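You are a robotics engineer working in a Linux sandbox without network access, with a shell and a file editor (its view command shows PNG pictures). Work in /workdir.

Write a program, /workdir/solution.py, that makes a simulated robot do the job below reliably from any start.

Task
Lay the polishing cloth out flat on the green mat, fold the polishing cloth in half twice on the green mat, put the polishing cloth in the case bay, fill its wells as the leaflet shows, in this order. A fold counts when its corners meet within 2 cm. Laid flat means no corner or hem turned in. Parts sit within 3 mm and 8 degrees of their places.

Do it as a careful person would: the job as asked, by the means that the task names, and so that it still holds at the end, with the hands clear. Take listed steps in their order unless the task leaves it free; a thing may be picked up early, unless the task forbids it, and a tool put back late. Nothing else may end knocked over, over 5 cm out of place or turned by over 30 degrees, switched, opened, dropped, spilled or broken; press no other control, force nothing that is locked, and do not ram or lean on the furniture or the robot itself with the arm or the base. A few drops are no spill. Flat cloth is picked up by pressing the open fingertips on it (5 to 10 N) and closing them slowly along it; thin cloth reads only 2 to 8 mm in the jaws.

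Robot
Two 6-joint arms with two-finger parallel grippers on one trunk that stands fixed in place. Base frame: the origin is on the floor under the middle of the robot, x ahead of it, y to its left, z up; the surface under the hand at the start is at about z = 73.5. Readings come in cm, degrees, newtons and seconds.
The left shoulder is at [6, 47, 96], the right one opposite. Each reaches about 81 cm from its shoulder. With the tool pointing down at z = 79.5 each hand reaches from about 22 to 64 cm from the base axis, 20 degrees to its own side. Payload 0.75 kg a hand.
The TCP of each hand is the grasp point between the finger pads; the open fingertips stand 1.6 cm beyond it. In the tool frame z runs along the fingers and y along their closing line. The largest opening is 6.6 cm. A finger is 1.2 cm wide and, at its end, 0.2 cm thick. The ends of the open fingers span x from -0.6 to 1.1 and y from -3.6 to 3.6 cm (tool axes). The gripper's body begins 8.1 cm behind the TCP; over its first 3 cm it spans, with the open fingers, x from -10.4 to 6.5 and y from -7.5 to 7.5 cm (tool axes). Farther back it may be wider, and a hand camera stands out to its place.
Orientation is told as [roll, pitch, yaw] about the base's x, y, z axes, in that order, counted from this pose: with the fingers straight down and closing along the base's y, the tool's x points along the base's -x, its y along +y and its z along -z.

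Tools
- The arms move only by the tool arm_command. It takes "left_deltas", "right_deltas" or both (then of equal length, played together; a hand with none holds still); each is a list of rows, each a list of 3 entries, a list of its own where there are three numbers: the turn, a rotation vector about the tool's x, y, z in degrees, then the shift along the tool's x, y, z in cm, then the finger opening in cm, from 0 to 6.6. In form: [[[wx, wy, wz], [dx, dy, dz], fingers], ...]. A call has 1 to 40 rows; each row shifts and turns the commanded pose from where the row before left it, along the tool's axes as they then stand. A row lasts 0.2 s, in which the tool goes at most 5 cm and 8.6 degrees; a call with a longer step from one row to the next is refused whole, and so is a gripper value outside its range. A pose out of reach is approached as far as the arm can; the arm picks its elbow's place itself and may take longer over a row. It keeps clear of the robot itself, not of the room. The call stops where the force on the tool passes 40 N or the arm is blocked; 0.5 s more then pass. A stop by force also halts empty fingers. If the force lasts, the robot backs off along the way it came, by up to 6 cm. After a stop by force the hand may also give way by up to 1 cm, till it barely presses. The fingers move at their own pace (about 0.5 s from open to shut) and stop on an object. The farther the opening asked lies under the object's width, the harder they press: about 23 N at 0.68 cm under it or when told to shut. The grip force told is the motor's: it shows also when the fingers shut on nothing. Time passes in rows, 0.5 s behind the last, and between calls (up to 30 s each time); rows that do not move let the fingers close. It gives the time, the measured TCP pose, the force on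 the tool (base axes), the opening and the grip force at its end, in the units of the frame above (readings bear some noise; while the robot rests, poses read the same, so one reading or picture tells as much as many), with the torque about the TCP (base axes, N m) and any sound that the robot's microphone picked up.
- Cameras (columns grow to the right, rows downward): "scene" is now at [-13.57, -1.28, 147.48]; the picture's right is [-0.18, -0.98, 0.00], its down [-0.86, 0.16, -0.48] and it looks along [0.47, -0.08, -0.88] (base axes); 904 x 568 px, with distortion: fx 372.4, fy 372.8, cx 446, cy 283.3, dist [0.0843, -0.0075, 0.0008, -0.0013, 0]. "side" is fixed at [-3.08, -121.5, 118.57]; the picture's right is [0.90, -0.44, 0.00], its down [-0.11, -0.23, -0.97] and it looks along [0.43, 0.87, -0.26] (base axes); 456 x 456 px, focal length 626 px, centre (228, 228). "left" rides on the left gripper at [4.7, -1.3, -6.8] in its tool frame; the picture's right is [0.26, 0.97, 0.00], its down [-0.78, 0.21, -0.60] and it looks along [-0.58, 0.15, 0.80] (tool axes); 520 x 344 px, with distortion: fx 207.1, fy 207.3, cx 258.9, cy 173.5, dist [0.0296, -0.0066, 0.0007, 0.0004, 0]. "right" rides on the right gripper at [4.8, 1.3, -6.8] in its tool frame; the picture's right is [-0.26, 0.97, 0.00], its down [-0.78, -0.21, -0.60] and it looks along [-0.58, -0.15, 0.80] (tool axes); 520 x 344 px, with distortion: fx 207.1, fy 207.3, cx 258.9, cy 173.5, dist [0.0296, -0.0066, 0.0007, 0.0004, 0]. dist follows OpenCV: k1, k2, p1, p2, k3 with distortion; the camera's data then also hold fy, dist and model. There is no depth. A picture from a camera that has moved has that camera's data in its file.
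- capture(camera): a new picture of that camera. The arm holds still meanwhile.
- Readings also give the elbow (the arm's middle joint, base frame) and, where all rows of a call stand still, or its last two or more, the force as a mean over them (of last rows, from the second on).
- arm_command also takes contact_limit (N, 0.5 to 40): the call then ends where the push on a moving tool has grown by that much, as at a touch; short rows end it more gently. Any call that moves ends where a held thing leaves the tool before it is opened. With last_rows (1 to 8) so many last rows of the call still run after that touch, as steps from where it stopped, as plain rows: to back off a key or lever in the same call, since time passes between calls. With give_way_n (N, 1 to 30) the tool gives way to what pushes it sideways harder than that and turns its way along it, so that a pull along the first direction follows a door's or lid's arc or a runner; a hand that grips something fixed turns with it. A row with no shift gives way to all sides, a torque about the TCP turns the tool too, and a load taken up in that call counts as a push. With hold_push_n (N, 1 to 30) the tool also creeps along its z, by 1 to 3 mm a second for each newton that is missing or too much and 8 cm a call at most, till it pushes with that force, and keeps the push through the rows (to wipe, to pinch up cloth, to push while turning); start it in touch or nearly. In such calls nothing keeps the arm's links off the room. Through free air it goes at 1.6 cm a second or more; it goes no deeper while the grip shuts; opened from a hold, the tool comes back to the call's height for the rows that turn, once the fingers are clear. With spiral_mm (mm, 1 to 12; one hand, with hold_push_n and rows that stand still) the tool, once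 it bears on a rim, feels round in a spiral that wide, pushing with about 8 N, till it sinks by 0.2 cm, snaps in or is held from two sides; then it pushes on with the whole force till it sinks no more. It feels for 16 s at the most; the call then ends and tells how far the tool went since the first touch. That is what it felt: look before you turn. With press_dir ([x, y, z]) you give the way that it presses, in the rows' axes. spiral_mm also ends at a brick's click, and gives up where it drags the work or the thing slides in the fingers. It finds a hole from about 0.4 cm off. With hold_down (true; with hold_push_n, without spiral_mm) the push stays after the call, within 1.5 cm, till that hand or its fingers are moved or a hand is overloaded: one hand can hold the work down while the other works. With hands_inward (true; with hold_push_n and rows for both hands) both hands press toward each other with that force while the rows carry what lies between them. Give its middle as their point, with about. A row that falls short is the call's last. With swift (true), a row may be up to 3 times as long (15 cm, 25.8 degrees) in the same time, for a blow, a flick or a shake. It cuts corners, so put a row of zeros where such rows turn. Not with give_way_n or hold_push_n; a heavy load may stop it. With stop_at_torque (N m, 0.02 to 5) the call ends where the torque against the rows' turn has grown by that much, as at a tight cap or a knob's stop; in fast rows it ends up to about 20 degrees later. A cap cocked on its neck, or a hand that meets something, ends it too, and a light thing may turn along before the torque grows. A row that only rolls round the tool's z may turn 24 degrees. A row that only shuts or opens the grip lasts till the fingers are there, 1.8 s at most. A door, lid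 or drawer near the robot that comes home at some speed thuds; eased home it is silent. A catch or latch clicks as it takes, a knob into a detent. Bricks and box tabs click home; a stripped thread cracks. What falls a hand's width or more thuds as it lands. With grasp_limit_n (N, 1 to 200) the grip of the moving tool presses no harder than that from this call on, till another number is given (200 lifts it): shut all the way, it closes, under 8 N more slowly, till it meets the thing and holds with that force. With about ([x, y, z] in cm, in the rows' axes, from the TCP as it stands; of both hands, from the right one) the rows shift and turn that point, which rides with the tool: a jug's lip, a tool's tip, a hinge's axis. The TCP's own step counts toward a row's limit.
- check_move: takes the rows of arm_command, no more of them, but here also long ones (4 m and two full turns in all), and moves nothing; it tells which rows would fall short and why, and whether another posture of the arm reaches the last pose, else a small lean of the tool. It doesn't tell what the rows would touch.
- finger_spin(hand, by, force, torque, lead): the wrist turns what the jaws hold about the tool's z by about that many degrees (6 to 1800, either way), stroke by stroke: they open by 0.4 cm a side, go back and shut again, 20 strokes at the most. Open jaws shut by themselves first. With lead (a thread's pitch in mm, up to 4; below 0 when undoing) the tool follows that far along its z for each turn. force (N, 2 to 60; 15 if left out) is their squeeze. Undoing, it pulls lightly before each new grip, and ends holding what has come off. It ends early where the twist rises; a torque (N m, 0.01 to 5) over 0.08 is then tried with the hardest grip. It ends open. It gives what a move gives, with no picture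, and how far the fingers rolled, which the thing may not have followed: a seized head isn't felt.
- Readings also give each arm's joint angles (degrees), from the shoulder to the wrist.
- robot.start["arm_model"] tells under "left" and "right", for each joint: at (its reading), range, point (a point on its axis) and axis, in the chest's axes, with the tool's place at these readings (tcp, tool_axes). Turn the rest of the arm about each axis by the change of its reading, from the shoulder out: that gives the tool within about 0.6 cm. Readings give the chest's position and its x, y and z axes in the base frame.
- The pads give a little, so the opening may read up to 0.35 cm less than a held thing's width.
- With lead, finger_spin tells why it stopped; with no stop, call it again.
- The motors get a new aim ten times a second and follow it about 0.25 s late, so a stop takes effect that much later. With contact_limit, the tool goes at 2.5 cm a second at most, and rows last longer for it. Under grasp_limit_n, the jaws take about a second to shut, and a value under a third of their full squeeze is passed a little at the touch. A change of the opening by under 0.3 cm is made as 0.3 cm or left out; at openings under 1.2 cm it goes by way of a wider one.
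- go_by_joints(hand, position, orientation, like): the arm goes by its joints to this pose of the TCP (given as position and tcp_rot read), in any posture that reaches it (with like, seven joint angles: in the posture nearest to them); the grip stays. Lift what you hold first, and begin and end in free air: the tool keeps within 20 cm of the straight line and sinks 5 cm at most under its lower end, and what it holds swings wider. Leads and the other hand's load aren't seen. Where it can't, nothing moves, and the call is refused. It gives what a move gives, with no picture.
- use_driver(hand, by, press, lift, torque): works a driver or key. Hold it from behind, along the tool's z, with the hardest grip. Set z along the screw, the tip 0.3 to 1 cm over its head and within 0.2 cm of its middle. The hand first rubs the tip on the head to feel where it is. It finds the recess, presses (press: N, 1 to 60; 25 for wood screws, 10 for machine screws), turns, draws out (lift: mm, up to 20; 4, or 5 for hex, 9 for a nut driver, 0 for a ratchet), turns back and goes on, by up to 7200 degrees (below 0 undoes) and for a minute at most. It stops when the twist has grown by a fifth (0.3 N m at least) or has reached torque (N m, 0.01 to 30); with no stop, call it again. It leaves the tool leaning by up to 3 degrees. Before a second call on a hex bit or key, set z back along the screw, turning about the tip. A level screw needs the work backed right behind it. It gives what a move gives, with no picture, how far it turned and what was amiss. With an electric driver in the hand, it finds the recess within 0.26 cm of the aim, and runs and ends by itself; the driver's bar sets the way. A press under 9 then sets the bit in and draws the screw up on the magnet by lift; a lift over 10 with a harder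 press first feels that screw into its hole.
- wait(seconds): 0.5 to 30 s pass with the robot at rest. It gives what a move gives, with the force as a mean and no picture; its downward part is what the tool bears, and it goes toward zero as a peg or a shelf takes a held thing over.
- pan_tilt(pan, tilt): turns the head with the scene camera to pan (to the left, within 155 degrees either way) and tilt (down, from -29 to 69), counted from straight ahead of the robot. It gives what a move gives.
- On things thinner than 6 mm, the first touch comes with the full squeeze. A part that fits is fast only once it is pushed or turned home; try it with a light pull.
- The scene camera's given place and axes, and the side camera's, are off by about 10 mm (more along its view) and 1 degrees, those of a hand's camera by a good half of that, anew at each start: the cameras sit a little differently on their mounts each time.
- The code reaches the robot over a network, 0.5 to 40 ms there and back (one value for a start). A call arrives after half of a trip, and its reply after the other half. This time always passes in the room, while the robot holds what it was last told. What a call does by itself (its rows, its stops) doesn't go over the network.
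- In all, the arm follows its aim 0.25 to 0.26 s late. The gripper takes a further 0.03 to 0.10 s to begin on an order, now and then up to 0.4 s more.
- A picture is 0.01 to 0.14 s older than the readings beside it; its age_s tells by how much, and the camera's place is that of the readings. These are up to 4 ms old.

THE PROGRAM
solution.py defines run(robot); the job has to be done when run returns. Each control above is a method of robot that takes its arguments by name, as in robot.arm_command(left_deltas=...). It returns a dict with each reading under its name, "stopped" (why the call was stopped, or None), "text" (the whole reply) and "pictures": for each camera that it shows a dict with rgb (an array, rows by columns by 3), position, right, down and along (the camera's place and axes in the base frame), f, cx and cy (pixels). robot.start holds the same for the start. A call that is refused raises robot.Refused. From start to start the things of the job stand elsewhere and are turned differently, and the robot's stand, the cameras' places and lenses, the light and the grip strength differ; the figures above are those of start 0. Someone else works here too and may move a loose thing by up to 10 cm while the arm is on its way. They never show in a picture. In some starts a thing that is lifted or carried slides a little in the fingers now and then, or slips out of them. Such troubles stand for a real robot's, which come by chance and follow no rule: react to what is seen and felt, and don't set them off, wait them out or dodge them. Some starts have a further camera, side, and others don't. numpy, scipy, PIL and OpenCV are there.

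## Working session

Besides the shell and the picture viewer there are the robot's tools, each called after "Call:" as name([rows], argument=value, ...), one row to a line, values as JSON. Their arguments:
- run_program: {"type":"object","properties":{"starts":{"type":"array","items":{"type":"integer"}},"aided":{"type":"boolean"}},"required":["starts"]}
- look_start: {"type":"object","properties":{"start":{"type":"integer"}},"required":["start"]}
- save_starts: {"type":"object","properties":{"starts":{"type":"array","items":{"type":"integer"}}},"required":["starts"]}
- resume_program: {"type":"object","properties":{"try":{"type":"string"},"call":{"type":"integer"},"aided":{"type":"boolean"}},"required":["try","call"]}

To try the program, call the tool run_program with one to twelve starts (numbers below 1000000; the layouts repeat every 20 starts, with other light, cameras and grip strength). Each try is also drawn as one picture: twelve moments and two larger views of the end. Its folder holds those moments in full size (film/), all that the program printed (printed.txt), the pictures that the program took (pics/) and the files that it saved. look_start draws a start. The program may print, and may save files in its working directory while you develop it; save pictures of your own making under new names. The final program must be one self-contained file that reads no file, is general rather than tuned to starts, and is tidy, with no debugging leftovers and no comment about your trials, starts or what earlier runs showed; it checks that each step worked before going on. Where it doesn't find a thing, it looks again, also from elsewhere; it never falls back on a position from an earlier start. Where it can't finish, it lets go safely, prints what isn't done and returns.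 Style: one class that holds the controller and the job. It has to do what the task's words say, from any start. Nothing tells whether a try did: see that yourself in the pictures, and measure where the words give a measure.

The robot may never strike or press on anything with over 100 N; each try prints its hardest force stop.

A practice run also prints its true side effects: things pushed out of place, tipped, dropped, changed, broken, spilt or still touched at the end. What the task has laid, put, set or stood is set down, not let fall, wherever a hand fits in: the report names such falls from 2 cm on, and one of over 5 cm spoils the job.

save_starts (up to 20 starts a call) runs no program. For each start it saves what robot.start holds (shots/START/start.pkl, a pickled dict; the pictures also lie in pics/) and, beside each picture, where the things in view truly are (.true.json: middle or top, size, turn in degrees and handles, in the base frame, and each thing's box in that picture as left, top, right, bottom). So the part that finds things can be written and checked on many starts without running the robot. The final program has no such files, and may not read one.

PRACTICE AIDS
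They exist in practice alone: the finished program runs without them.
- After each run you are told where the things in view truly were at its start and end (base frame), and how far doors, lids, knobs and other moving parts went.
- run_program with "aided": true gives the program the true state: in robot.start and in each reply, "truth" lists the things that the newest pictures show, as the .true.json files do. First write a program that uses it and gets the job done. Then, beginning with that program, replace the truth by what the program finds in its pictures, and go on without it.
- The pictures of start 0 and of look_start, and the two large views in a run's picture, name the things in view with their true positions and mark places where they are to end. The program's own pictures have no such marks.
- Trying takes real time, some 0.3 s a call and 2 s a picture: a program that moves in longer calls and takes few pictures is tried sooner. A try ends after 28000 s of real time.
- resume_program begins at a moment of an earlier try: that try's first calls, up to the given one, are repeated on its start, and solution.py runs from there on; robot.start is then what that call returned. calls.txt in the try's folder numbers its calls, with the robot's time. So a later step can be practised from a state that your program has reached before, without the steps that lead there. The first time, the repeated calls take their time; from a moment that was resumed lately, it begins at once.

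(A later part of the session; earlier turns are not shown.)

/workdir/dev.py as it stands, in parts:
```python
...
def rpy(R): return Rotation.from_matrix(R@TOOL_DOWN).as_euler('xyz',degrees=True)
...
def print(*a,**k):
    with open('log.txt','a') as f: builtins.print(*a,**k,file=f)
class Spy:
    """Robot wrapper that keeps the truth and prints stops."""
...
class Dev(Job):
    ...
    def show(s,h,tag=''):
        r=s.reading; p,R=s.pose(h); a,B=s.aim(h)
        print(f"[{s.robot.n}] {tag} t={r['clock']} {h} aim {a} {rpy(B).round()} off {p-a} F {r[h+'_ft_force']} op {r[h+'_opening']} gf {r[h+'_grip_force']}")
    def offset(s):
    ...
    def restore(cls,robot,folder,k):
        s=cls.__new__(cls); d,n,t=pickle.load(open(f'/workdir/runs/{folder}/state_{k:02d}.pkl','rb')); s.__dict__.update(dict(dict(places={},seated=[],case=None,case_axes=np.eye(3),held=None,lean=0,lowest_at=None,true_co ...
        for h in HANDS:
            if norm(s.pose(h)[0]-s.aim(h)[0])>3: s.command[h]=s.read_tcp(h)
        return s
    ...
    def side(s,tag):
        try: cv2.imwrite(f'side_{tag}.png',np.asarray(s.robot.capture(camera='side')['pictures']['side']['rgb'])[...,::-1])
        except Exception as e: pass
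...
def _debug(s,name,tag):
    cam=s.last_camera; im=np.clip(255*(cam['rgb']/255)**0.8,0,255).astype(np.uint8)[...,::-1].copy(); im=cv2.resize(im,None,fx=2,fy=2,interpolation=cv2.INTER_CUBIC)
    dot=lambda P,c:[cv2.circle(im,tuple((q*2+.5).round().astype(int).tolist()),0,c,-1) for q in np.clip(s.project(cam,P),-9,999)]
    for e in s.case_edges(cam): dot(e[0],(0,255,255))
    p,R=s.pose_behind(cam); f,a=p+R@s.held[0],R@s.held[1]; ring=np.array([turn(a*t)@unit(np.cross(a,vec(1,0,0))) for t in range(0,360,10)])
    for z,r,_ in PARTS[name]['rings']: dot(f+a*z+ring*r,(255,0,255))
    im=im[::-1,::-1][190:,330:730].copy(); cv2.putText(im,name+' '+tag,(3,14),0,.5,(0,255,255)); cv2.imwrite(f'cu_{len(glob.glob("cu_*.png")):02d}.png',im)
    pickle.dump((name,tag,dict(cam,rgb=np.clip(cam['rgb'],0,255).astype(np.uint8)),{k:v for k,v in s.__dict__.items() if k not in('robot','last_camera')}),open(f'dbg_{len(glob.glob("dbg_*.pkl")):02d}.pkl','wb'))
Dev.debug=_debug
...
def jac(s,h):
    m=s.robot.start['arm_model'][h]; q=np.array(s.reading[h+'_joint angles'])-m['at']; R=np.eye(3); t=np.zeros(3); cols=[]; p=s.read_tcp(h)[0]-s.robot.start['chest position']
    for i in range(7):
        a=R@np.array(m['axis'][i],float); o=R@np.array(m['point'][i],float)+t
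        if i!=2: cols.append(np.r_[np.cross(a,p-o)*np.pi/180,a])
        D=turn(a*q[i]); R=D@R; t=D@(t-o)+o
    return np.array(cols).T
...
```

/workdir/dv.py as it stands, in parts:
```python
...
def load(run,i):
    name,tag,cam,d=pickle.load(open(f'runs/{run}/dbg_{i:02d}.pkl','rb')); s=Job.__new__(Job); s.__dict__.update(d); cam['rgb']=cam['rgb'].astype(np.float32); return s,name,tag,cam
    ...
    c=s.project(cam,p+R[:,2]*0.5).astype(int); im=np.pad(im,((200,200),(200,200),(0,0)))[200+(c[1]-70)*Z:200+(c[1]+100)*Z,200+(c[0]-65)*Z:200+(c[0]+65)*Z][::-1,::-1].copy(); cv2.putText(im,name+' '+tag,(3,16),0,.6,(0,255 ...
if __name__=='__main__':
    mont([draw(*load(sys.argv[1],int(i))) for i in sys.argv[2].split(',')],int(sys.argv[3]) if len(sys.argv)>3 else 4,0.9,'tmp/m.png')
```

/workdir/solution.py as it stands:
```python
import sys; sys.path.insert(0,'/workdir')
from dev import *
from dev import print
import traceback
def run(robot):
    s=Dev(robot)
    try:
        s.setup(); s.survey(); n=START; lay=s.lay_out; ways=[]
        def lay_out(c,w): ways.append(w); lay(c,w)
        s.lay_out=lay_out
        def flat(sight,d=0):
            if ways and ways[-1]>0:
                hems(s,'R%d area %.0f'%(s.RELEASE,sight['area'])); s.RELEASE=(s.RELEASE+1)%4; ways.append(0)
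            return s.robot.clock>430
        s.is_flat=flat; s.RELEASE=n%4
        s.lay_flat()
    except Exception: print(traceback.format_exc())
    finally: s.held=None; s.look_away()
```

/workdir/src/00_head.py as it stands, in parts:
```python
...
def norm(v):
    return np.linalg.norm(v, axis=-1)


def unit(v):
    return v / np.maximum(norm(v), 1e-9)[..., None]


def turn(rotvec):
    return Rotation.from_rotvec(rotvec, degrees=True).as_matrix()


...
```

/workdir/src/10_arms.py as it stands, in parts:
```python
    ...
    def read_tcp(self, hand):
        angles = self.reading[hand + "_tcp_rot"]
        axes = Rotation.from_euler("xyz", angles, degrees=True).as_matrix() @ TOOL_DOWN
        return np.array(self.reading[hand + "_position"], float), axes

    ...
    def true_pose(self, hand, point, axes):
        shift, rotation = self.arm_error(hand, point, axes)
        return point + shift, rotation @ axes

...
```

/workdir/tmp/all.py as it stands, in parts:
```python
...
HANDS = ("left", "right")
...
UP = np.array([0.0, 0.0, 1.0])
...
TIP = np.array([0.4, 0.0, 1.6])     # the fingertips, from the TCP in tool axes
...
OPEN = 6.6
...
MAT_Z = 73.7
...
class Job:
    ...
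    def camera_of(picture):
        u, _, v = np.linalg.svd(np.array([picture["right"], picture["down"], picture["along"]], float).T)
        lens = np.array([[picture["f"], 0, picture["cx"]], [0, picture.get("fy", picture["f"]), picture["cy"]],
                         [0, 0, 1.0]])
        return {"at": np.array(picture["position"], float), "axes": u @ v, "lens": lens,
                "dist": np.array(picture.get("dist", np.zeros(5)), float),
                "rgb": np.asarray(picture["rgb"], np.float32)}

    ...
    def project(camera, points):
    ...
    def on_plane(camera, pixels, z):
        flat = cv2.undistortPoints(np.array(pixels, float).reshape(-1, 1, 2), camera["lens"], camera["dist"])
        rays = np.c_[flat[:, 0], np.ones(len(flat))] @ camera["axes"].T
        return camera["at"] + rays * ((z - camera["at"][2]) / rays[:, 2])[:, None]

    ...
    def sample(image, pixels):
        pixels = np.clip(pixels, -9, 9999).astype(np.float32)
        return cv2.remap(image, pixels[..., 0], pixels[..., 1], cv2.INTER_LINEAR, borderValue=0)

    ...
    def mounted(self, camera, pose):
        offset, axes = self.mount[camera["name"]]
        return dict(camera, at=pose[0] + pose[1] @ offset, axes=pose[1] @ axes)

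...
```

Call:
run_program(starts=[101,103,104,105,106,108,110,114], aided=true)

```text
start 101: the program ran to its end; ended at 31 s after 21 calls; force stops 0; side effects: none; picture: runs/078_start101/film.png
truly, at the start (base frame, cm): polishing cloth middle [57.3, 41.9, 75.0], its own corners [[62.3, 47.9, 74.1], [54.1, 44.9, 73.6], [45.7, 33.3, 74.2], [68.7, 41.2, 73.6]], 32% lying open; green mat top [51.0, 16.0, 73.7], turned -90.0 degrees; case bay top [56.5, -15.0, 73.9], turned -90.0 degrees; lens spray middle [42.1, -30.5, 77.9], turned -99.0 degrees; dust blower middle [40.8, -15.4, 77.9], turned -153.0 degrees; swab tube middle [33.8, -9.8, 77.3], turned 54.0 degrees; dusting brush middle [32.0, -18.3, 77.1], turned -76.0 degrees; grease pot middle [38.0, -21.5, 75.3], turned -94.0 degrees; colour filter middle [40.7, -8.1, 75.1], turned 174.0 degrees; colour filter middle [35.4, -27.6, 75.1], turned -119.0 degrees; narrow copper plate middle [37.0, -39.5, 74.9], turned -90.0 degrees; optics care case middle [56.5, -20.0, 74.7], turned -90.0 degrees; wide copper plate middle [37.0, -44.5, 74.9], turned -90.0 degrees
truly, at the end (base frame, cm): polishing cloth middle [57.3, 41.9, 75.0], its own corners [[62.3, 47.9, 74.1], [54.1, 44.9, 73.6], [45.7, 33.3, 74.2], [68.7, 41.2, 73.6]], 32% lying open; green mat top [51.0, 16.0, 73.7], turned -90.0 degrees; case bay top [56.5, -15.0, 73.9], turned -90.0 degrees; lens spray middle [42.1, -30.5, 77.9], turned -99.0 degrees; dust blower middle [40.8, -15.4, 77.9], turned -153.0 degrees; swab tube middle [33.8, -9.8, 77.3], turned 54.0 degrees; dusting brush middle [32.0, -18.3, 77.1], turned -76.0 degrees; grease pot middle [38.0, -21.5, 75.3], turned -94.0 degrees; colour filter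 middle [40.7, -8.1, 75.1], turned 174.0 degrees; colour filter middle [35.4, -27.6, 75.1], turned -119.0 degrees; wide copper plate middle [37.0, -44.5, 74.9], turned -90.0 degrees; wide copper plate middle [37.0, -51.3, 74.9], turned -90.0 degrees; narrow copper plate middle [37.0, -39.5, 74.9], turned -90.0 degrees; plate rest middle [37.0, -48.5, 74.1], turned 0.0 degrees; narrow copper plate middle [37.0, -56.7, 74.9], turned -90.0 degrees; lower cell frame middle [47.0, -50.0, 74.1], turned -90.0 degrees

start 103: the program ran to its end; ended at 29 s after 19 calls; force stops 0; side effects: none; picture: runs/078_start103/film.png
truly, at the start (base frame, cm): polishing cloth middle [47.6, 26.2, 75.3], its own corners [[50.8, 33.6, 75.0], [44.9, 27.6, 73.6], [42.4, 13.7, 74.6], [55.5, 28.4, 73.6]], 23% lying open; green mat top [46.0, 6.0, 73.7], turned -90.0 degrees; case bay top [51.5, -25.0, 73.9], turned -90.0 degrees; lens spray middle [34.1, -27.6, 77.9], turned -39.0 degrees; dust blower middle [36.2, -18.2, 77.9], turned -57.0 degrees; swab tube middle [36.8, -34.3, 77.3], turned -85.0 degrees; dusting brush middle [32.0, -42.7, 77.1], turned -41.0 degrees; grease pot middle [41.4, -48.8, 75.3], turned -94.0 degrees; colour filter middle [26.9, -31.6, 75.1], turned -22.0 degrees; colour filter middle [27.8, -20.5, 75.1], turned -107.0 degrees; optics care case middle [51.5, -30.0, 74.7], turned -90.0 degrees; narrow copper plate middle [32.0, -49.5, 74.9], turned -90.0 degrees; wide copper plate middle [32.0, -54.5, 74.9], turned -90.0 degrees
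truly, at the end (base frame, cm): polishing cloth middle [47.6, 26.2, 75.3], its own corners [[50.8, 33.6, 75.0], [44.9, 27.6, 73.6], [42.4, 13.7, 74.6], [55.5, 28.4, 73.6]], 23% lying open; green mat top [46.0, 6.0, 73.7], turned -90.0 degrees; case bay top [51.5, -25.0, 73.9], turned -90.0 degrees; lens spray middle [34.1, -27.6, 77.9], turned -39.0 degrees; dust blower middle [36.2, -18.2, 77.9], turned -57.0 degrees; swab tube middle [36.8, -34.3, 77.3], turned -85.0 degrees; dusting brush middle [32.0, -42.7, 77.1], turned -41.0 degrees; grease pot middle [41.4, -48.8, 75.3], turned -94.0 degrees; colour filter middle [26.9, -31.6, 75.1], turned -22.0 degrees; colour filter middle [27.8, -20.5, 75.1], turned -107.0 degrees; narrow copper plate middle [32.0, -49.5, 74.9], turned -90.0 degrees; wide copper plate middle [32.0, -54.5, 74.9], turned -90.0 degrees; plate rest middle [32.0, -58.5, 74.1], turned 0.0 degrees; wide copper plate middle [32.0, -61.3, 74.9], turned -90.0 degrees; narrow copper plate middle [32.0, -66.7, 74.9], turned -90.0 degrees; lower cell frame middle [42.0, -60.0, 74.1], turned -90.0 degrees

start 104: the program ran to its end; ended at 28 s after 19 calls; force stops 0; side effects: none; picture: runs/078_start104/film.png
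truly, at the start (base frame, cm): polishing cloth middle [50.1, 27.2, 75.3], its own corners [[50.8, 34.2, 73.6], [46.3, 26.8, 73.6], [49.2, 13.9, 73.8], [59.5, 32.4, 73.6]], 26% lying open; green mat top [51.0, 1.0, 73.7], turned -90.0 degrees; case bay top [56.5, -30.0, 73.9], turned -90.0 degrees; lens spray middle [31.9, -44.8, 77.9], turned -91.0 degrees; dust blower middle [39.4, -31.6, 77.9], turned 161.0 degrees; swab tube middle [41.1, -40.1, 77.3], turned 78.0 degrees; dusting brush middle [38.8, -25.9, 77.1], turned -176.0 degrees; grease pot middle [33.8, -20.1, 75.3], turned -129.0 degrees; colour filter middle [33.2, -39.1, 75.1], turned -27.0 degrees; colour filter middle [32.5, -31.4, 75.1], turned -113.0 degrees; optics care case middle [56.5, -35.0, 74.7], turned -90.0 degrees; narrow copper plate middle [37.0, -54.5, 74.9], turned -90.0 degrees; wide copper plate middle [37.0, -59.5, 74.9], turned -90.0 degrees; plate rest middle [37.0, -63.5, 74.1], turned 0.0 degrees
truly, at the end (base frame, cm): polishing cloth middle [50.1, 27.2, 75.3], its own corners [[50.8, 34.2, 73.6], [46.3, 26.8, 73.6], [49.2, 13.9, 73.8], [59.5, 32.4, 73.6]], 26% lying open; green mat top [51.0, 1.0, 73.7], turned -90.0 degrees; case bay top [56.5, -30.0, 73.9], turned -90.0 degrees; lens spray middle [31.9, -44.8, 77.9], turned -91.0 degrees; dust blower middle [39.4, -31.6, 77.9], turned 161.0 degrees; swab tube middle [41.1, -40.1, 77.3], turned 78.0 degrees; dusting brush middle [38.8, -25.9, 77.1], turned -176.0 degrees; grease pot middle [33.8, -20.1, 75.3], turned -129.0 degrees; colour filter middle [33.2, -39.1, 75.1], turned -27.0 degrees; colour filter middle [32.5, -31.4, 75.1], turned -113.0 degrees; narrow copper plate middle [37.0, -54.5, 74.9], turned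 -90.0 degrees; wide copper plate middle [37.0, -59.5, 74.9], turned -90.0 degrees; plate rest middle [37.0, -63.5, 74.1], turned 0.0 degrees; wide copper plate middle [37.0, -66.3, 74.9], turned -90.0 degrees; narrow copper plate middle [37.0, -71.7, 74.9], turned -90.0 degrees; lower cell frame middle [47.0, -65.0, 74.1], turned -90.0 degrees

start 105: the program ran to its end; ended at 32 s after 21 calls; force stops 0; side effects: none; picture: runs/078_start105/film.png
truly, at the start (base frame, cm): polishing cloth middle [56.5, 47.8, 74.9], its own corners [[56.3, 56.7, 71.7], [51.7, 49.4, 73.6], [50.8, 36.8, 73.6], [62.8, 47.9, 73.6]], 28% lying open; green mat top [56.0, 16.0, 73.7], turned -90.0 degrees; case bay top [61.5, -15.0, 73.9], turned -90.0 degrees; lens spray middle [44.5, -11.1, 77.9], turned 142.0 degrees; dust blower middle [38.8, -13.1, 77.9], turned -10.0 degrees; swab tube middle [43.3, -22.1, 77.3], turned 38.0 degrees; dusting brush middle [48.4, -39.2, 77.1], turned 141.0 degrees; grease pot middle [37.8, -19.6, 75.3], turned -93.0 degrees; colour filter middle [46.4, -27.6, 75.1], turned 33.0 degrees; colour filter middle [37.2, -29.1, 75.1], turned -14.0 degrees; narrow copper plate middle [42.0, -39.5, 74.9], turned -90.0 degrees; optics care case middle [61.5, -20.0, 74.7], turned -90.0 degrees; wide copper plate middle [42.0, -44.5, 74.9], turned -90.0 degrees; plate rest middle [42.0, -48.5, 74.1], turned 0.0 degrees
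truly, at the end (base frame, cm): polishing cloth middle [56.5, 47.8, 74.9], its own corners [[56.3, 56.7, 71.7], [51.7, 49.4, 73.6], [50.8, 36.8, 73.6], [62.8, 47.9, 73.6]], 28% lying open; green mat top [56.0, 16.0, 73.7], turned -90.0 degrees; case bay top [61.5, -15.0, 73.9], turned -90.0 degrees; lens spray middle [44.5, -11.1, 77.9], turned 142.0 degrees; dust blower middle [38.8, -13.1, 77.9], turned -10.0 degrees; swab tube middle [43.3, -22.1, 77.3], turned 38.0 degrees; dusting brush middle [48.4, -39.2, 77.1], turned 141.0 degrees; grease pot middle [37.8, -19.6, 75.3], turned -93.0 degrees; colour filter middle [46.4, -27.6, 75.1], turned 33.0 degrees; colour filter middle [37.2, -29.1, 75.1], turned -14.0 degrees; wide copper plate middle [42.0, -44.5, 74.9], turned -90.0 degrees; wide copper plate middle [42.0, -51.3, 74.9], turned -90.0 degrees; narrow copper plate middle [42.0, -39.5, 74.9], turned -90.0 degrees; plate rest middle [42.0, -48.5, 74.1], turned 0.0 degrees; narrow copper plate middle [42.0, -56.7, 74.9], turned -90.0 degrees; lower cell frame middle [52.0, -50.0, 74.1], turned -90.0 degrees

start 106: the program ran to its end; ended at 29 s after 19 calls; force stops 0; side effects: none; picture: runs/078_start106/film.png
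truly, at the start (base frame, cm): polishing cloth middle [48.9, 33.3, 75.1], its own corners [[54.1, 39.4, 74.1], [46.3, 36.4, 73.6], [38.2, 24.5, 73.8], [60.5, 33.7, 73.6]], 31% lying open; green mat top [46.0, 6.0, 73.7], turned -90.0 degrees; case bay top [51.5, -25.0, 73.9], turned -90.0 degrees; lens spray middle [27.2, -37.1, 77.9], turned 3.0 degrees; dust blower middle [35.7, -38.6, 77.9], turned -172.0 degrees; swab tube middle [27.4, -18.0, 77.3], turned 63.0 degrees; dusting brush middle [33.2, -16.8, 77.1], turned 59.0 degrees; grease pot middle [36.1, -29.6, 75.3], turned 61.0 degrees; colour filter middle [42.8, -48.6, 75.1], turned 167.0 degrees; colour filter middle [29.3, -22.8, 75.1], turned -178.0 degrees; optics care case middle [51.5, -30.0, 74.7], turned -90.0 degrees; narrow copper plate middle [32.0, -49.5, 74.9], turned -90.0 degrees
truly, at the end (base frame, cm): polishing cloth middle [48.9, 33.3, 75.1], its own corners [[54.1, 39.4, 74.1], [46.3, 36.4, 73.6], [38.2, 24.5, 73.8], [60.5, 33.7, 73.6]], 31% lying open; green mat top [46.0, 6.0, 73.7], turned -90.0 degrees; case bay top [51.5, -25.0, 73.9], turned -90.0 degrees; lens spray middle [27.2, -37.1, 77.9], turned 3.0 degrees; dust blower middle [35.7, -38.6, 77.9], turned -172.0 degrees; swab tube middle [27.4, -18.0, 77.3], turned 63.0 degrees; dusting brush middle [33.2, -16.8, 77.1], turned 59.0 degrees; grease pot middle [36.1, -29.6, 75.3], turned 61.0 degrees; colour filter middle [42.8, -48.6, 75.1], turned 167.0 degrees; colour filter middle [29.3, -22.8, 75.1], turned -178.0 degrees; narrow copper plate middle [32.0, -49.5, 74.9], turned -90.0 degrees; wide copper plate middle [32.0, -54.5, 74.9], turned -90.0 degrees; plate rest middle [32.0, -58.5, 74.1], turned 0.0 degrees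; wide copper plate middle [32.0, -61.3, 74.9], turned -90.0 degrees; narrow copper plate middle [32.0, -66.7, 74.9], turned -90.0 degrees; lower cell frame middle [42.0, -60.0, 74.1], turned -90.0 degrees

start 108: the program ran to its end; ended at 29 s after 19 calls; force stops 0; side effects: none; picture: runs/078_start108/film.png
truly, at the start (base frame, cm): polishing cloth middle [43.5, 29.1, 75.1], its own corners [[48.3, 34.5, 74.0], [40.3, 31.5, 73.6], [32.0, 20.9, 73.6], [55.7, 27.6, 73.6]], 31% lying open; green mat top [46.0, 1.0, 73.7], turned -90.0 degrees; case bay top [51.5, -30.0, 73.9], turned -90.0 degrees; lens spray middle [36.2, -36.2, 77.9], turned -44.0 degrees; dust blower middle [35.5, -45.2, 77.9], turned -137.0 degrees; swab tube middle [37.6, -53.6, 77.3], turned 157.0 degrees; dusting brush middle [30.1, -23.6, 77.1], turned -164.0 degrees; grease pot middle [35.0, -22.9, 75.3], turned 93.0 degrees; colour filter middle [29.3, -41.5, 75.1], turned 104.0 degrees; colour filter middle [33.7, -29.1, 75.1], turned -3.0 degrees; optics care case middle [51.5, -35.0, 74.7], turned -90.0 degrees; narrow copper plate middle [32.0, -54.5, 74.9], turned -90.0 degrees; wide copper plate middle [32.0, -59.5, 74.9], turned -90.0 degrees
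truly, at the end (base frame, cm): polishing cloth middle [43.5, 29.1, 75.1], its own corners [[48.3, 34.5, 74.0], [40.3, 31.5, 73.6], [32.0, 20.9, 73.6], [55.7, 27.6, 73.6]], 31% lying open; green mat top [46.0, 1.0, 73.7], turned -90.0 degrees; case bay top [51.5, -30.0, 73.9], turned -90.0 degrees; lens spray middle [36.2, -36.2, 77.9], turned -44.0 degrees; dust blower middle [35.5, -45.2, 77.9], turned -137.0 degrees; swab tube middle [37.6, -53.6, 77.3], turned 157.0 degrees; dusting brush middle [30.1, -23.6, 77.1], turned -164.0 degrees; grease pot middle [35.0, -22.9, 75.3], turned 93.0 degrees; colour filter middle [29.3, -41.5, 75.1], turned 104.0 degrees; colour filter middle [33.7, -29.1, 75.1], turned -3.0 degrees; narrow copper plate middle [32.0, -54.5, 74.9], turned -90.0 degrees; wide copper plate middle [32.0, -59.5, 74.9], turned -90.0 degrees; plate rest middle [32.0, -63.5, 74.1], turned 0.0 degrees; wide copper plate middle [32.0, -66.3, 74.9], turned -90.0 degrees; narrow copper plate middle [32.0, -71.7, 74.9], turned -90.0 degrees; lower cell frame middle [42.0, -65.0, 74.1], turned -90.0 degrees

start 110: the program ran to its end; ended at 31 s after 21 calls; force stops 0; side effects: none; picture: runs/078_start110/film.png
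truly, at the start (base frame, cm): polishing cloth middle [52.9, 33.4, 75.2], its own corners [[55.8, 40.5, 74.0], [49.8, 33.8, 73.6], [48.8, 22.7, 73.8], [61.7, 35.8, 73.6]], 23% lying open; green mat top [46.0, 11.0, 73.7], turned -90.0 degrees; case bay top [51.5, -20.0, 73.9], turned -90.0 degrees; lens spray middle [38.0, -10.2, 77.9], turned 1.0 degrees; dust blower middle [35.4, -16.2, 77.9], turned -95.0 degrees; swab tube middle [35.5, -36.8, 77.3], turned -8.0 degrees; dusting brush middle [28.3, -29.5, 77.1], turned -26.0 degrees; grease pot middle [29.6, -22.3, 75.3], turned -70.0 degrees; colour filter middle [34.3, -31.9, 75.1], turned 98.0 degrees; colour filter middle [28.8, -14.8, 75.1], turned 86.0 degrees; optics care case middle [51.5, -25.0, 74.7], turned -90.0 degrees; narrow copper plate middle [32.0, -44.5, 74.9], turned -90.0 degrees; wide copper plate middle [32.0, -49.5, 74.9], turned -90.0 degrees
truly, at the end (base frame, cm): polishing cloth middle [52.9, 33.4, 75.2], its own corners [[55.8, 40.5, 74.0], [49.8, 33.8, 73.6], [48.8, 22.7, 73.8], [61.7, 35.8, 73.6]], 23% lying open; green mat top [46.0, 11.0, 73.7], turned -90.0 degrees; case bay top [51.5, -20.0, 73.9], turned -90.0 degrees; lens spray middle [38.0, -10.2, 77.9], turned 1.0 degrees; dust blower middle [35.4, -16.2, 77.9], turned -95.0 degrees; swab tube middle [35.5, -36.8, 77.3], turned -8.0 degrees; dusting brush middle [28.3, -29.5, 77.1], turned -26.0 degrees; grease pot middle [29.6, -22.3, 75.3], turned -70.0 degrees; colour filter middle [34.3, -31.9, 75.1], turned 98.0 degrees; colour filter middle [28.8, -14.8, 75.1], turned 86.0 degrees; narrow copper plate middle [32.0, -44.5, 74.9], turned -90.0 degrees; wide copper plate middle [32.0, -49.5, 74.9], turned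 -90.0 degrees; wide copper plate middle [32.0, -56.3, 74.9], turned -90.0 degrees; plate rest middle [32.0, -53.5, 74.1], turned 0.0 degrees; narrow copper plate middle [32.0, -61.7, 74.9], turned -90.0 degrees; lower cell frame middle [42.0, -55.0, 74.1], turned -90.0 degrees

start 114: the program ran to its end; ended at 31 s after 21 calls; force stops 0; side effects: none; picture: runs/078_start114/film.png
truly, at the start (base frame, cm): polishing cloth middle [50.5, 41.1, 75.2], its own corners [[55.3, 47.3, 74.3], [47.7, 43.9, 73.6], [41.7, 31.7, 73.8], [60.2, 39.8, 73.6]], 26% lying open; green mat top [46.0, 16.0, 73.7], turned -90.0 degrees; case bay top [51.5, -15.0, 73.9], turned -90.0 degrees; lens spray middle [36.8, -15.5, 77.9], turned 145.0 degrees; dust blower middle [30.0, -13.3, 77.9], turned 38.0 degrees; swab tube middle [35.0, -6.5, 77.3], turned -136.0 degrees; dusting brush middle [35.0, -24.1, 77.1], turned -80.0 degrees; grease pot middle [29.6, -20.7, 75.3], turned 160.0 degrees; colour filter middle [29.1, -28.4, 75.1], turned -61.0 degrees; colour filter middle [36.7, -32.0, 75.1], turned 147.0 degrees; optics care case middle [51.5, -20.0, 74.7], turned -90.0 degrees; narrow copper plate middle [32.0, -39.5, 74.9], turned -90.0 degrees; wide copper plate middle [32.0, -44.5, 74.9], turned -90.0 degrees
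truly, at the end (base frame, cm): polishing cloth middle [50.5, 41.1, 75.2], its own corners [[55.3, 47.3, 74.3], [47.7, 43.9, 73.6], [41.7, 31.7, 73.8], [60.2, 39.8, 73.6]], 26% lying open; green mat top [46.0, 16.0, 73.7], turned -90.0 degrees; case bay top [51.5, -15.0, 73.9], turned -90.0 degrees; lens spray middle [36.8, -15.5, 77.9], turned 145.0 degrees; dust blower middle [30.0, -13.3, 77.9], turned 38.0 degrees; swab tube middle [35.0, -6.5, 77.3], turned -136.0 degrees; dusting brush middle [35.0, -24.1, 77.1], turned -80.0 degrees; grease pot middle [29.6, -20.7, 75.3], turned 160.0 degrees; colour filter middle [29.1, -28.4, 75.1], turned -61.0 degrees; colour filter middle [36.7, -32.0, 75.1], turned 147.0 degrees; wide copper plate middle [32.0, -44.5, 74.9], turned -90.0 degrees; wide copper plate middle [32.0, -51.3, 74.9], turned -90.0 degrees; narrow copper plate middle [32.0, -39.5, 74.9], turned -90.0 degrees; plate rest middle [32.0, -48.5, 74.1], turned 0.0 degrees; narrow copper plate middle [32.0, -56.7, 74.9], turned -90.0 degrees; lower cell frame middle [42.0, -50.0, 74.1], turned -90.0 degrees
```

```bash
cd /workdir; tail -5 runs/078_start101/log.txt | cut -c1-200; cat > mock.py <<'EOF'
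"""Smoke-test robot: ideal arms, pictures made from saved scene snapshots. usage: Mock(run, state, [snap indices]); job = mock_job(...)"""
import pickle,os,numpy as np,cv2
import dev
from dev import *
from builtins import print
class Refused(Exception): pass
class Mock:
    Refused=Refused
    def __init__(s,run,snaps,job):
        s.snaps=[pickle.load(open(f'/workdir/runs/{run}/snap_{k:02d}.pkl','rb')) for k in snaps]; s.i=0; s.job=job
        s.start=pickle.load(open('/workdir/shots/0/start.pkl','rb')); s.cmd={h:job.read_tcp(h) for h in HANDS}; s.op={h:OPEN for h in HANDS}; s.t=0; s.n=0
        s.hand={h:job.camera_of(s.start['pictures'][h]) for h in HANDS}; s.held={h:0.2 for h in HANDS}
    def read(s):
        s.n+=1; r={'clock':round(s.t,1),'stopped':None,'text':'','pictures':{}}
        if s.n>4000: raise RuntimeError('endless')
        for h in HANDS:
            p,R=s.cmd[h]; tip=s.job.true_pose(h,p+R@TIP,R)[0]; d=max(0,MAT_Z+0.1-tip[2]); p=p+UP*d
            o=HANDS[h=='left']; gap=s.cmd[h][0]-s.cmd[o][0]
            if s.op[h]==0==s.op[o] and norm(gap)>28: p=p-unit(gap)*(norm(gap)-28)/2
            r[h+'_position']=p.tolist(); r[h+'_tcp_rot']=rpy(R).tolist(); r[h+'_ft_force']=[0,0,round(12*d,1)]; r[h+'_opening']=max(s.op[h],s.held[h]); r[h+'_grip_force']=0; r[h+'_joint angles']=[0]*7
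        return r
    def arm_command(s,**k):
        for h in HANDS:
            rows=k.get(h+'_deltas',[]); assert len(rows)<=40
            for w,d,o in rows:
                assert norm(np.array(d))<=5.001 and norm(np.array(w))<=8.6 and 0<=o<=6.6,(w,d,o)
                p,R=s.cmd[h]; s.cmd[h]=(p+R@d,R@turn(w))
                if s.op[h]==0 and o>0 and (h=='right' or s.op['right']>0): s.i=min(s.i+1,len(s.snaps)-1)
                s.op[h]=o
        s.t+=1; return s.read()
    def check_move(s,**k): return dict(s.read(),text='all rows reach')
    def pan_tilt(s,**k): return s.read()
    def wait(s,**k): return s.read()
    def capture(s,camera):
        tag,cam,mat,_,c,t=s.snaps[s.i]; J=s.job
        if camera=='scene': k=dict(cam); k=dict(k,at=k['at']-J.head_error[:3],axes=turn(-J.head_error[3:])@k['axes']); rgb=cam['rgb']
        elif camera=='side': raise Refused()
        else:
            r=s.read(); p=np.array(r[camera+'_position']); R=s.cmd[camera][1]; tip=p+R@TIP; k=dict(s.hand[camera],name=camera)
            true=J.mounted(k,J.true_pose(camera,tip,R)); y,x=np.mgrid[:344,:520]
            P=J.on_plane(true,np.c_[x.ravel(),y.ravel()],73.8); rgb=J.sample(cam['rgb'].astype(np.float32),J.project(cam,P).reshape(344,520,2))
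            o,A=J.told_mount[camera]; k=dict(k,at=tip+R@o,axes=R@A)
        L=k['lens']; r=s.read(); r['truth']=[t,{'name':'green mat','top':J.mat.tolist()}] if t else []
        if t and c is not None: r['truth'][0]=dict(t,own_corners=c.tolist())
        r['pictures']={camera:dict(rgb=rgb/J.gains[camera],position=k['at'],right=k['axes'][:,0],down=k['axes'][:,1],along=k['axes'][:,2],f=L[0,0],fy=L[1,1],cx=L[0,2],cy=L[1,2],dist=k['dist'])}
        return r
def mock_job(run,snaps):
    class R: start=pickle.load(open('/workdir/shots/0/start.pkl','rb')); Refused=Refused
    fresh=Dev(R); s=Dev.restore(R,run,snaps[0]); s.__dict__=dict(fresh.__dict__,**s.__dict__); s.let_go_at=[]; s.k=0
    s.robot=Spy(Mock(run,snaps,s)); s.setup=lambda:None
    os.makedirs('/workdir/tmp/mock',exist_ok=True); os.chdir('/workdir/tmp/mock'); os.system('rm -f /workdir/tmp/mock/*'); return s
if __name__=='__main__':
    import sys
    run,snaps=sys.argv[1],[int(k) for k in sys.argv[2].split(',')]
    s=mock_job(run,snaps); ns={}; exec(open('/workdir/solution.py').read(),ns); ns['Dev']=lambda robot:s; ns['run'](None)
    log=open('log.txt').read(); print(s.robot.n,'calls;',len(log.splitlines()),'lines'); print(log[log.index('Traceback'):][-900:] if 'Traceback' in log else 'no traceback')
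EOF
python3 mock.py 077_start102 0,1,2,3
```

```text
  File "/workdir/dev.py", line 50, in snap
    pickle.dump(({k:v for k,v in s.__dict__.items() if k!='robot'},s.robot.n,s.robot.truth),open(f'state_{s.k-1:02d}.pkl','wb'))
    ~~~~~~~~~~~^^^^^^^^^^^^^^^^^^^^^^^^^^^^^^^^^^^^^^^^^^^^^^^^^^^^^^^^^^^^^^^^^^^^^^^^^^^^^^^^^^^^^^^^^^^^^^^^^^^^^^^^^^^^^^^^^
AttributeError: Can't get local object 'run.<locals>.lay_out'

6 calls; 21 lines
Traceback (most recent call last):
  File "<string>", line 16, in run
  File "/workdir/tmp/all.py", line 1001, in lay_flat
    sight = self.see_cloth()
  File "/workdir/dev.py", line 74, in see_cloth
    s.snap('see',cam,[(k['tip'],s.corner_doubt(k)) for k in r['corners']] if r else ())
    ~~~~~~^^^^^^^^^^^^^^^^^^^^^^^^^^^^^^^^^^^^^^^^^^^^^^^^^^^^^^^^^^^^^^^^^^^^^^^^^^^^^
  File "/workdir/dev.py", line 50, in snap
    pickle.dump(({k:v for k,v in s.__dict__.items() if k!='robot'},s.robot.n,s.robot.truth),open(f'state_{s.k-1:02d}.pkl','wb'))
    ~~~~~~~~~~~^^^^^^^^^^^^^^^^^^^^^^^^^^^^^^^^^^^^^^^^^^^^^^^^^^^^^^^^^^^^^^^^^^^^^^^^^^^^^^^^^^^^^^^^^^^^^^^^^^^^^^^^^^^^^^^^^
AttributeError: Can't get local object 'mock_job.<locals>.<lambda>'
```

```bash
cd /workdir; sed -i "s/for k,v in s.__dict__.items() if k!='robot'}/for k,v in s.__dict__.items() if k!='robot' and not callable(v)}/; s/if k not in('robot','last_camera')}/if k not in('robot','last_camera') and not callable(v)}/" dev.py; time python3 mock.py 077_start102 0,1,2,3; grep -E "hem |hang|HEMS|pressed|stroked|draw" tmp/mock/log.txt | cut -c1-110 | head -14
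```

```text
430 calls; 103 lines
no traceback
[4] hem None t=2
[4] draw out [-3.81 20.88  0.1 ] t=2
[24] hem (np.float64(1.3), -1) t=20
[48] hang 27.0 way -1 t=42 | l at [-11.1  11.7  33.1] lag [ 0.1  1.7 -0.1] yaw 45 lean 25 F [0, 0, 0] op 0.2 g
[54] hem (np.float64(0.1), 1) t=47
[83] hang 27.4 way 1 t=74 | l at [ 2.9 11.9 33. ] lag [ 0.1  1.8 -0. ] yaw -45 lean 25 F [0, 0, 0] op 0.2 gf 0
HEMS R0 area 848 near right far left [28.2 29.6 29.9 29.3] z [0.3 0.8 0.3 0.7] x [-16.2 -16.3  13.3  13.1]
[89] hem (np.float64(0.2), -1) t=79
[117] hang 27.5 way -1 t=105 | l at [-11.1  11.9  33.1] lag [ 0.1  1.6 -0.1] yaw -135 lean 25 F [0, 0, 0] op 0
[123] hem (np.float64(-0.3), 1) t=110
[123] draw out [-15.05  11.68   0.1 ] t=110
[146] hem (np.float64(-0.3), 1) t=131
[174] hang 27.3 way 1 t=157 | l at [ 2.9 11.8 33. ] lag [ 0.1  1.7 -0. ] yaw -45 lean 25 F [0, 0, 0] op 0.2 gf
[181] pressed t=164 | l at [-16.3  11.5   0.1] lag [ 0.3  0.6 -0.8] yaw -45 lean 1 F [0, 0, np.float64(8.1)] o
real	0m14.938s
user	0m16.831s
sys	0m0.431s
```

Call:
run_program(starts=[101,103,104,105,108,114], aided=true)

```text
start 101: the program ran to its end; ended at 456 s after 336 calls; force stops 1, the hardest at 40 N; side effects: none; picture: runs/079_start101/film.png
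truly, at the start (base frame, cm): polishing cloth middle [57.3, 41.9, 75.0], its own corners [[62.3, 47.9, 74.1], [54.1, 44.9, 73.6], [45.7, 33.3, 74.2], [68.7, 41.2, 73.6]], 32% lying open; green mat top [51.0, 16.0, 73.7], turned -90.0 degrees; case bay top [56.5, -15.0, 73.9], turned -90.0 degrees; lens spray middle [42.1, -30.5, 77.9], turned -99.0 degrees; dust blower middle [40.8, -15.4, 77.9], turned -153.0 degrees; swab tube middle [33.8, -9.8, 77.3], turned 54.0 degrees; dusting brush middle [32.0, -18.3, 77.1], turned -76.0 degrees; grease pot middle [38.0, -21.5, 75.3], turned -94.0 degrees; colour filter middle [40.7, -8.1, 75.1], turned 174.0 degrees; colour filter middle [35.4, -27.6, 75.1], turned -119.0 degrees; narrow copper plate middle [37.0, -39.5, 74.9], turned -90.0 degrees; optics care case middle [56.5, -20.0, 74.7], turned -90.0 degrees; wide copper plate middle [37.0, -44.5, 74.9], turned -90.0 degrees
truly, at the end (base frame, cm): polishing cloth middle [46.3, 22.1, 75.0], its own corners [[38.0, 4.6, 74.6], [40.9, 32.1, 75.8], [55.0, 20.9, 73.8], [42.5, 27.5, 73.8]], 35% lying open; green mat top [51.0, 16.0, 73.7], turned -90.0 degrees; case bay top [56.1, -15.6, 73.9], turned -89.0 degrees; lens spray middle [42.1, -30.5, 77.9], turned -99.0 degrees; dust blower middle [40.8, -15.4, 77.9], turned -153.0 degrees; swab tube middle [33.8, -9.8, 77.3], turned 54.0 degrees; dusting brush middle [32.0, -18.3, 77.1], turned -76.0 degrees; grease pot middle [38.0, -21.5, 75.3], turned -94.0 degrees; colour filter middle [40.7, -8.1, 75.1], turned 174.0 degrees; colour filter middle [35.4, -27.6, 75.1], turned -119.0 degrees; wide copper plate middle [37.0, -44.5, 74.9], turned -90.0 degrees; wide copper plate middle [37.0, -51.3, 74.9], turned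 -90.0 degrees; narrow copper plate middle [37.0, -39.5, 74.9], turned -90.0 degrees; plate rest middle [37.0, -48.5, 74.1], turned 0.0 degrees; narrow copper plate middle [37.0, -56.7, 74.9], turned -90.0 degrees; lower cell frame middle [47.0, -50.0, 74.1], turned -90.0 degrees

start 103: the program ran to its end; ended at 453 s after 342 calls; force stops 2, the hardest at 40 N; side effects: none; picture: runs/079_start103/film.png
truly, at the start (base frame, cm): polishing cloth middle [47.6, 26.2, 75.3], its own corners [[50.8, 33.6, 75.0], [44.9, 27.6, 73.6], [42.4, 13.7, 74.6], [55.5, 28.4, 73.6]], 23% lying open; green mat top [46.0, 6.0, 73.7], turned -90.0 degrees; case bay top [51.5, -25.0, 73.9], turned -90.0 degrees; lens spray middle [34.1, -27.6, 77.9], turned -39.0 degrees; dust blower middle [36.2, -18.2, 77.9], turned -57.0 degrees; swab tube middle [36.8, -34.3, 77.3], turned -85.0 degrees; dusting brush middle [32.0, -42.7, 77.1], turned -41.0 degrees; grease pot middle [41.4, -48.8, 75.3], turned -94.0 degrees; colour filter middle [26.9, -31.6, 75.1], turned -22.0 degrees; colour filter middle [27.8, -20.5, 75.1], turned -107.0 degrees; optics care case middle [51.5, -30.0, 74.7], turned -90.0 degrees; narrow copper plate middle [32.0, -49.5, 74.9], turned -90.0 degrees; wide copper plate middle [32.0, -54.5, 74.9], turned -90.0 degrees
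truly, at the end (base frame, cm): polishing cloth middle [43.7, 6.0, 74.0], its own corners [[30.2, 21.7, 73.8], [29.2, -8.0, 74.2], [53.5, -9.2, 74.2], [54.1, 19.5, 75.3]], 87% lying open; green mat top [46.0, 6.0, 73.7], turned -90.0 degrees; case bay top [51.5, -25.0, 73.9], turned -90.0 degrees; lens spray middle [34.1, -27.6, 77.9], turned -39.0 degrees; dust blower middle [36.2, -18.2, 77.9], turned -57.0 degrees; swab tube middle [36.8, -34.3, 77.3], turned -85.0 degrees; dusting brush middle [32.0, -42.7, 77.1], turned -41.0 degrees; grease pot middle [41.4, -48.8, 75.3], turned -94.0 degrees; colour filter middle [26.9, -31.6, 75.1], turned -22.0 degrees; colour filter middle [27.8, -20.5, 75.1], turned -107.0 degrees; narrow copper plate middle [32.0, -49.5, 74.9], turned -90.0 degrees; wide copper plate middle [32.0, -54.5, 74.9], turned -90.0 degrees; wide copper plate middle [32.0, -61.3, 74.9], turned -90.0 degrees; plate rest middle [32.0, -58.5, 74.1], turned 0.0 degrees; narrow copper plate middle [32.0, -66.7, 74.9], turned -90.0 degrees; lower cell frame middle [42.0, -60.0, 74.1], turned -90.0 degrees

start 104: the program ran to its end; ended at 478 s after 367 calls; force stops 1, the hardest at 40 N; side effects: none; picture: runs/079_start104/film.png
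truly, at the start (base frame, cm): polishing cloth middle [50.1, 27.2, 75.3], its own corners [[50.8, 34.2, 73.6], [46.3, 26.8, 73.6], [49.2, 13.9, 73.8], [59.5, 32.4, 73.6]], 26% lying open; green mat top [51.0, 1.0, 73.7], turned -90.0 degrees; case bay top [56.5, -30.0, 73.9], turned -90.0 degrees; lens spray middle [31.9, -44.8, 77.9], turned -91.0 degrees; dust blower middle [39.4, -31.6, 77.9], turned 161.0 degrees; swab tube middle [41.1, -40.1, 77.3], turned 78.0 degrees; dusting brush middle [38.8, -25.9, 77.1], turned -176.0 degrees; grease pot middle [33.8, -20.1, 75.3], turned -129.0 degrees; colour filter middle [33.2, -39.1, 75.1], turned -27.0 degrees; colour filter middle [32.5, -31.4, 75.1], turned -113.0 degrees; optics care case middle [56.5, -35.0, 74.7], turned -90.0 degrees; narrow copper plate middle [37.0, -54.5, 74.9], turned -90.0 degrees; wide copper plate middle [37.0, -59.5, 74.9], turned -90.0 degrees; plate rest middle [37.0, -63.5, 74.1], turned 0.0 degrees
truly, at the end (base frame, cm): polishing cloth middle [42.3, -7.4, 75.3], its own corners [[45.4, -4.5, 73.8], [34.9, -9.5, 76.1], [61.5, -10.2, 74.6], [33.2, -11.2, 74.3]], 23% lying open; green mat top [51.0, 1.0, 73.7], turned -90.0 degrees; case bay top [56.5, -30.0, 73.9], turned -90.0 degrees; lens spray middle [31.9, -44.8, 77.9], turned -91.0 degrees; dust blower middle [39.4, -31.6, 77.9], turned 161.0 degrees; swab tube middle [41.1, -40.1, 77.3], turned 78.0 degrees; dusting brush middle [38.8, -25.9, 77.1], turned -176.0 degrees; grease pot middle [33.8, -20.1, 75.3], turned -129.0 degrees; colour filter middle [33.2, -39.1, 75.1], turned -27.0 degrees; colour filter middle [32.5, -31.4, 75.1], turned -113.0 degrees; narrow copper plate middle [37.0, -54.5, 74.9], turned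 -90.0 degrees; wide copper plate middle [37.0, -59.5, 74.9], turned -90.0 degrees; plate rest middle [37.0, -63.5, 74.1], turned 0.0 degrees; wide copper plate middle [37.0, -66.3, 74.9], turned -90.0 degrees; narrow copper plate middle [37.0, -71.7, 74.9], turned -90.0 degrees; lower cell frame middle [47.0, -65.0, 74.1], turned -90.0 degrees

start 105: the program ran to its end; ended at 438 s after 321 calls; force stops 0; side effects: none; picture: runs/079_start105/film.png
truly, at the start (base frame, cm): polishing cloth middle [56.5, 47.8, 74.9], its own corners [[56.3, 56.7, 71.7], [51.7, 49.4, 73.6], [50.8, 36.8, 73.6], [62.8, 47.9, 73.6]], 28% lying open; green mat top [56.0, 16.0, 73.7], turned -90.0 degrees; case bay top [61.5, -15.0, 73.9], turned -90.0 degrees; lens spray middle [44.5, -11.1, 77.9], turned 142.0 degrees; dust blower middle [38.8, -13.1, 77.9], turned -10.0 degrees; swab tube middle [43.3, -22.1, 77.3], turned 38.0 degrees; dusting brush middle [48.4, -39.2, 77.1], turned 141.0 degrees; grease pot middle [37.8, -19.6, 75.3], turned -93.0 degrees; colour filter middle [46.4, -27.6, 75.1], turned 33.0 degrees; colour filter middle [37.2, -29.1, 75.1], turned -14.0 degrees; narrow copper plate middle [42.0, -39.5, 74.9], turned -90.0 degrees; optics care case middle [61.5, -20.0, 74.7], turned -90.0 degrees; wide copper plate middle [42.0, -44.5, 74.9], turned -90.0 degrees; plate rest middle [42.0, -48.5, 74.1], turned 0.0 degrees
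truly, at the end (base frame, cm): polishing cloth middle [38.4, 21.0, 74.7], its own corners [[31.6, 25.0, 76.2], [40.6, 20.8, 73.8], [42.3, 30.5, 74.2], [38.3, 3.4, 75.4]], 32% lying open; green mat top [56.0, 16.0, 73.7], turned -90.0 degrees; case bay top [61.1, -15.6, 73.9], turned -89.0 degrees; lens spray middle [44.5, -11.1, 77.9], turned 142.0 degrees; dust blower middle [38.8, -13.1, 77.9], turned -10.0 degrees; swab tube middle [43.3, -22.1, 77.3], turned 38.0 degrees; dusting brush middle [48.4, -39.2, 77.1], turned 141.0 degrees; grease pot middle [37.8, -19.6, 75.3], turned -93.0 degrees; colour filter middle [46.4, -27.6, 75.1], turned 33.0 degrees; colour filter middle [37.2, -29.1, 75.1], turned -14.0 degrees; wide copper plate middle [42.0, -44.5, 74.9], turned -90.0 degrees; wide copper plate middle [42.0, -51.3, 74.9], turned -90.0 degrees; narrow copper plate middle [42.0, -39.5, 74.9], turned -90.0 degrees; plate rest middle [42.0, -48.5, 74.1], turned 0.0 degrees; narrow copper plate middle [42.0, -56.7, 74.9], turned -90.0 degrees; lower cell frame middle [52.0, -50.0, 74.1], turned -90.0 degrees

start 108: the program ran to its end; ended at 478 s after 339 calls; force stops 1, the hardest at 40 N; side effects: none; picture: runs/079_start108/film.png
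truly, at the start (base frame, cm): polishing cloth middle [43.5, 29.1, 75.1], its own corners [[48.3, 34.5, 74.0], [40.3, 31.5, 73.6], [32.0, 20.9, 73.6], [55.7, 27.6, 73.6]], 31% lying open; green mat top [46.0, 1.0, 73.7], turned -90.0 degrees; case bay top [51.5, -30.0, 73.9], turned -90.0 degrees; lens spray middle [36.2, -36.2, 77.9], turned -44.0 degrees; dust blower middle [35.5, -45.2, 77.9], turned -137.0 degrees; swab tube middle [37.6, -53.6, 77.3], turned 157.0 degrees; dusting brush middle [30.1, -23.6, 77.1], turned -164.0 degrees; grease pot middle [35.0, -22.9, 75.3], turned 93.0 degrees; colour filter middle [29.3, -41.5, 75.1], turned 104.0 degrees; colour filter middle [33.7, -29.1, 75.1], turned -3.0 degrees; optics care case middle [51.5, -35.0, 74.7], turned -90.0 degrees; narrow copper plate middle [32.0, -54.5, 74.9], turned -90.0 degrees; wide copper plate middle [32.0, -59.5, 74.9], turned -90.0 degrees
truly, at the end (base frame, cm): polishing cloth middle [53.3, 3.7, 74.5], its own corners [[38.0, -1.6, 73.8], [59.6, -7.3, 76.8], [46.2, 6.9, 74.9], [48.1, 19.8, 73.7]], 52% lying open; green mat top [46.0, 1.0, 73.7], turned -90.0 degrees; case bay top [51.5, -30.0, 73.9], turned -90.0 degrees; lens spray middle [36.2, -36.2, 77.9], turned -44.0 degrees; dust blower middle [35.5, -45.2, 77.9], turned -137.0 degrees; swab tube middle [37.6, -53.6, 77.3], turned 157.0 degrees; dusting brush middle [30.1, -23.6, 77.1], turned -164.0 degrees; grease pot middle [35.0, -22.9, 75.3], turned 93.0 degrees; colour filter middle [29.3, -41.5, 75.1], turned 104.0 degrees; colour filter middle [33.7, -29.1, 75.1], turned -3.0 degrees; narrow copper plate middle [32.0, -54.5, 74.9], turned -90.0 degrees; wide copper plate middle [32.0, -59.5, 74.9], turned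 -90.0 degrees; plate rest middle [32.0, -63.5, 74.1], turned 0.0 degrees; wide copper plate middle [32.0, -66.3, 74.9], turned -90.0 degrees; narrow copper plate middle [32.0, -71.7, 74.9], turned -90.0 degrees; lower cell frame middle [42.0, -65.0, 74.1], turned -90.0 degrees

start 114: the program ran to its end; ended at 434 s after 319 calls; force stops 0; side effects: none; picture: runs/079_start114/film.png
truly, at the start (base frame, cm): polishing cloth middle [50.5, 41.1, 75.2], its own corners [[55.3, 47.3, 74.3], [47.7, 43.9, 73.6], [41.7, 31.7, 73.8], [60.2, 39.8, 73.6]], 26% lying open; green mat top [46.0, 16.0, 73.7], turned -90.0 degrees; case bay top [51.5, -15.0, 73.9], turned -90.0 degrees; lens spray middle [36.8, -15.5, 77.9], turned 145.0 degrees; dust blower middle [30.0, -13.3, 77.9], turned 38.0 degrees; swab tube middle [35.0, -6.5, 77.3], turned -136.0 degrees; dusting brush middle [35.0, -24.1, 77.1], turned -80.0 degrees; grease pot middle [29.6, -20.7, 75.3], turned 160.0 degrees; colour filter middle [29.1, -28.4, 75.1], turned -61.0 degrees; colour filter middle [36.7, -32.0, 75.1], turned 147.0 degrees; optics care case middle [51.5, -20.0, 74.7], turned -90.0 degrees; narrow copper plate middle [32.0, -39.5, 74.9], turned -90.0 degrees; wide copper plate middle [32.0, -44.5, 74.9], turned -90.0 degrees
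truly, at the end (base frame, cm): polishing cloth middle [40.1, 19.2, 75.0], its own corners [[44.2, 14.3, 74.5], [44.6, 13.1, 73.8], [44.3, 33.2, 74.2], [39.4, 31.6, 76.7]], 34% lying open; green mat top [46.0, 16.0, 73.7], turned -90.0 degrees; case bay top [51.5, -15.0, 73.9], turned -90.0 degrees; lens spray middle [36.8, -15.5, 77.9], turned 145.0 degrees; dust blower middle [30.0, -13.3, 77.9], turned 38.0 degrees; swab tube middle [41.1, -2.3, 74.8], turned 165.0 degrees; dusting brush middle [35.0, -24.1, 77.1], turned -80.0 degrees; grease pot middle [29.6, -20.7, 75.3], turned 160.0 degrees; colour filter middle [29.1, -28.4, 75.1], turned -61.0 degrees; colour filter middle [36.7, -32.0, 75.1], turned 147.0 degrees; wide copper plate middle [32.0, -44.5, 74.9], turned -90.0 degrees; wide copper plate middle [32.0, -51.3, 74.9], turned -90.0 degrees; narrow copper plate middle [32.0, -39.5, 74.9], turned -90.0 degrees; plate rest middle [32.0, -48.5, 74.1], turned 0.0 degrees; narrow copper plate middle [32.0, -56.7, 74.9], turned -90.0 degrees; lower cell frame middle [42.0, -50.0, 74.1], turned -90.0 degrees
```

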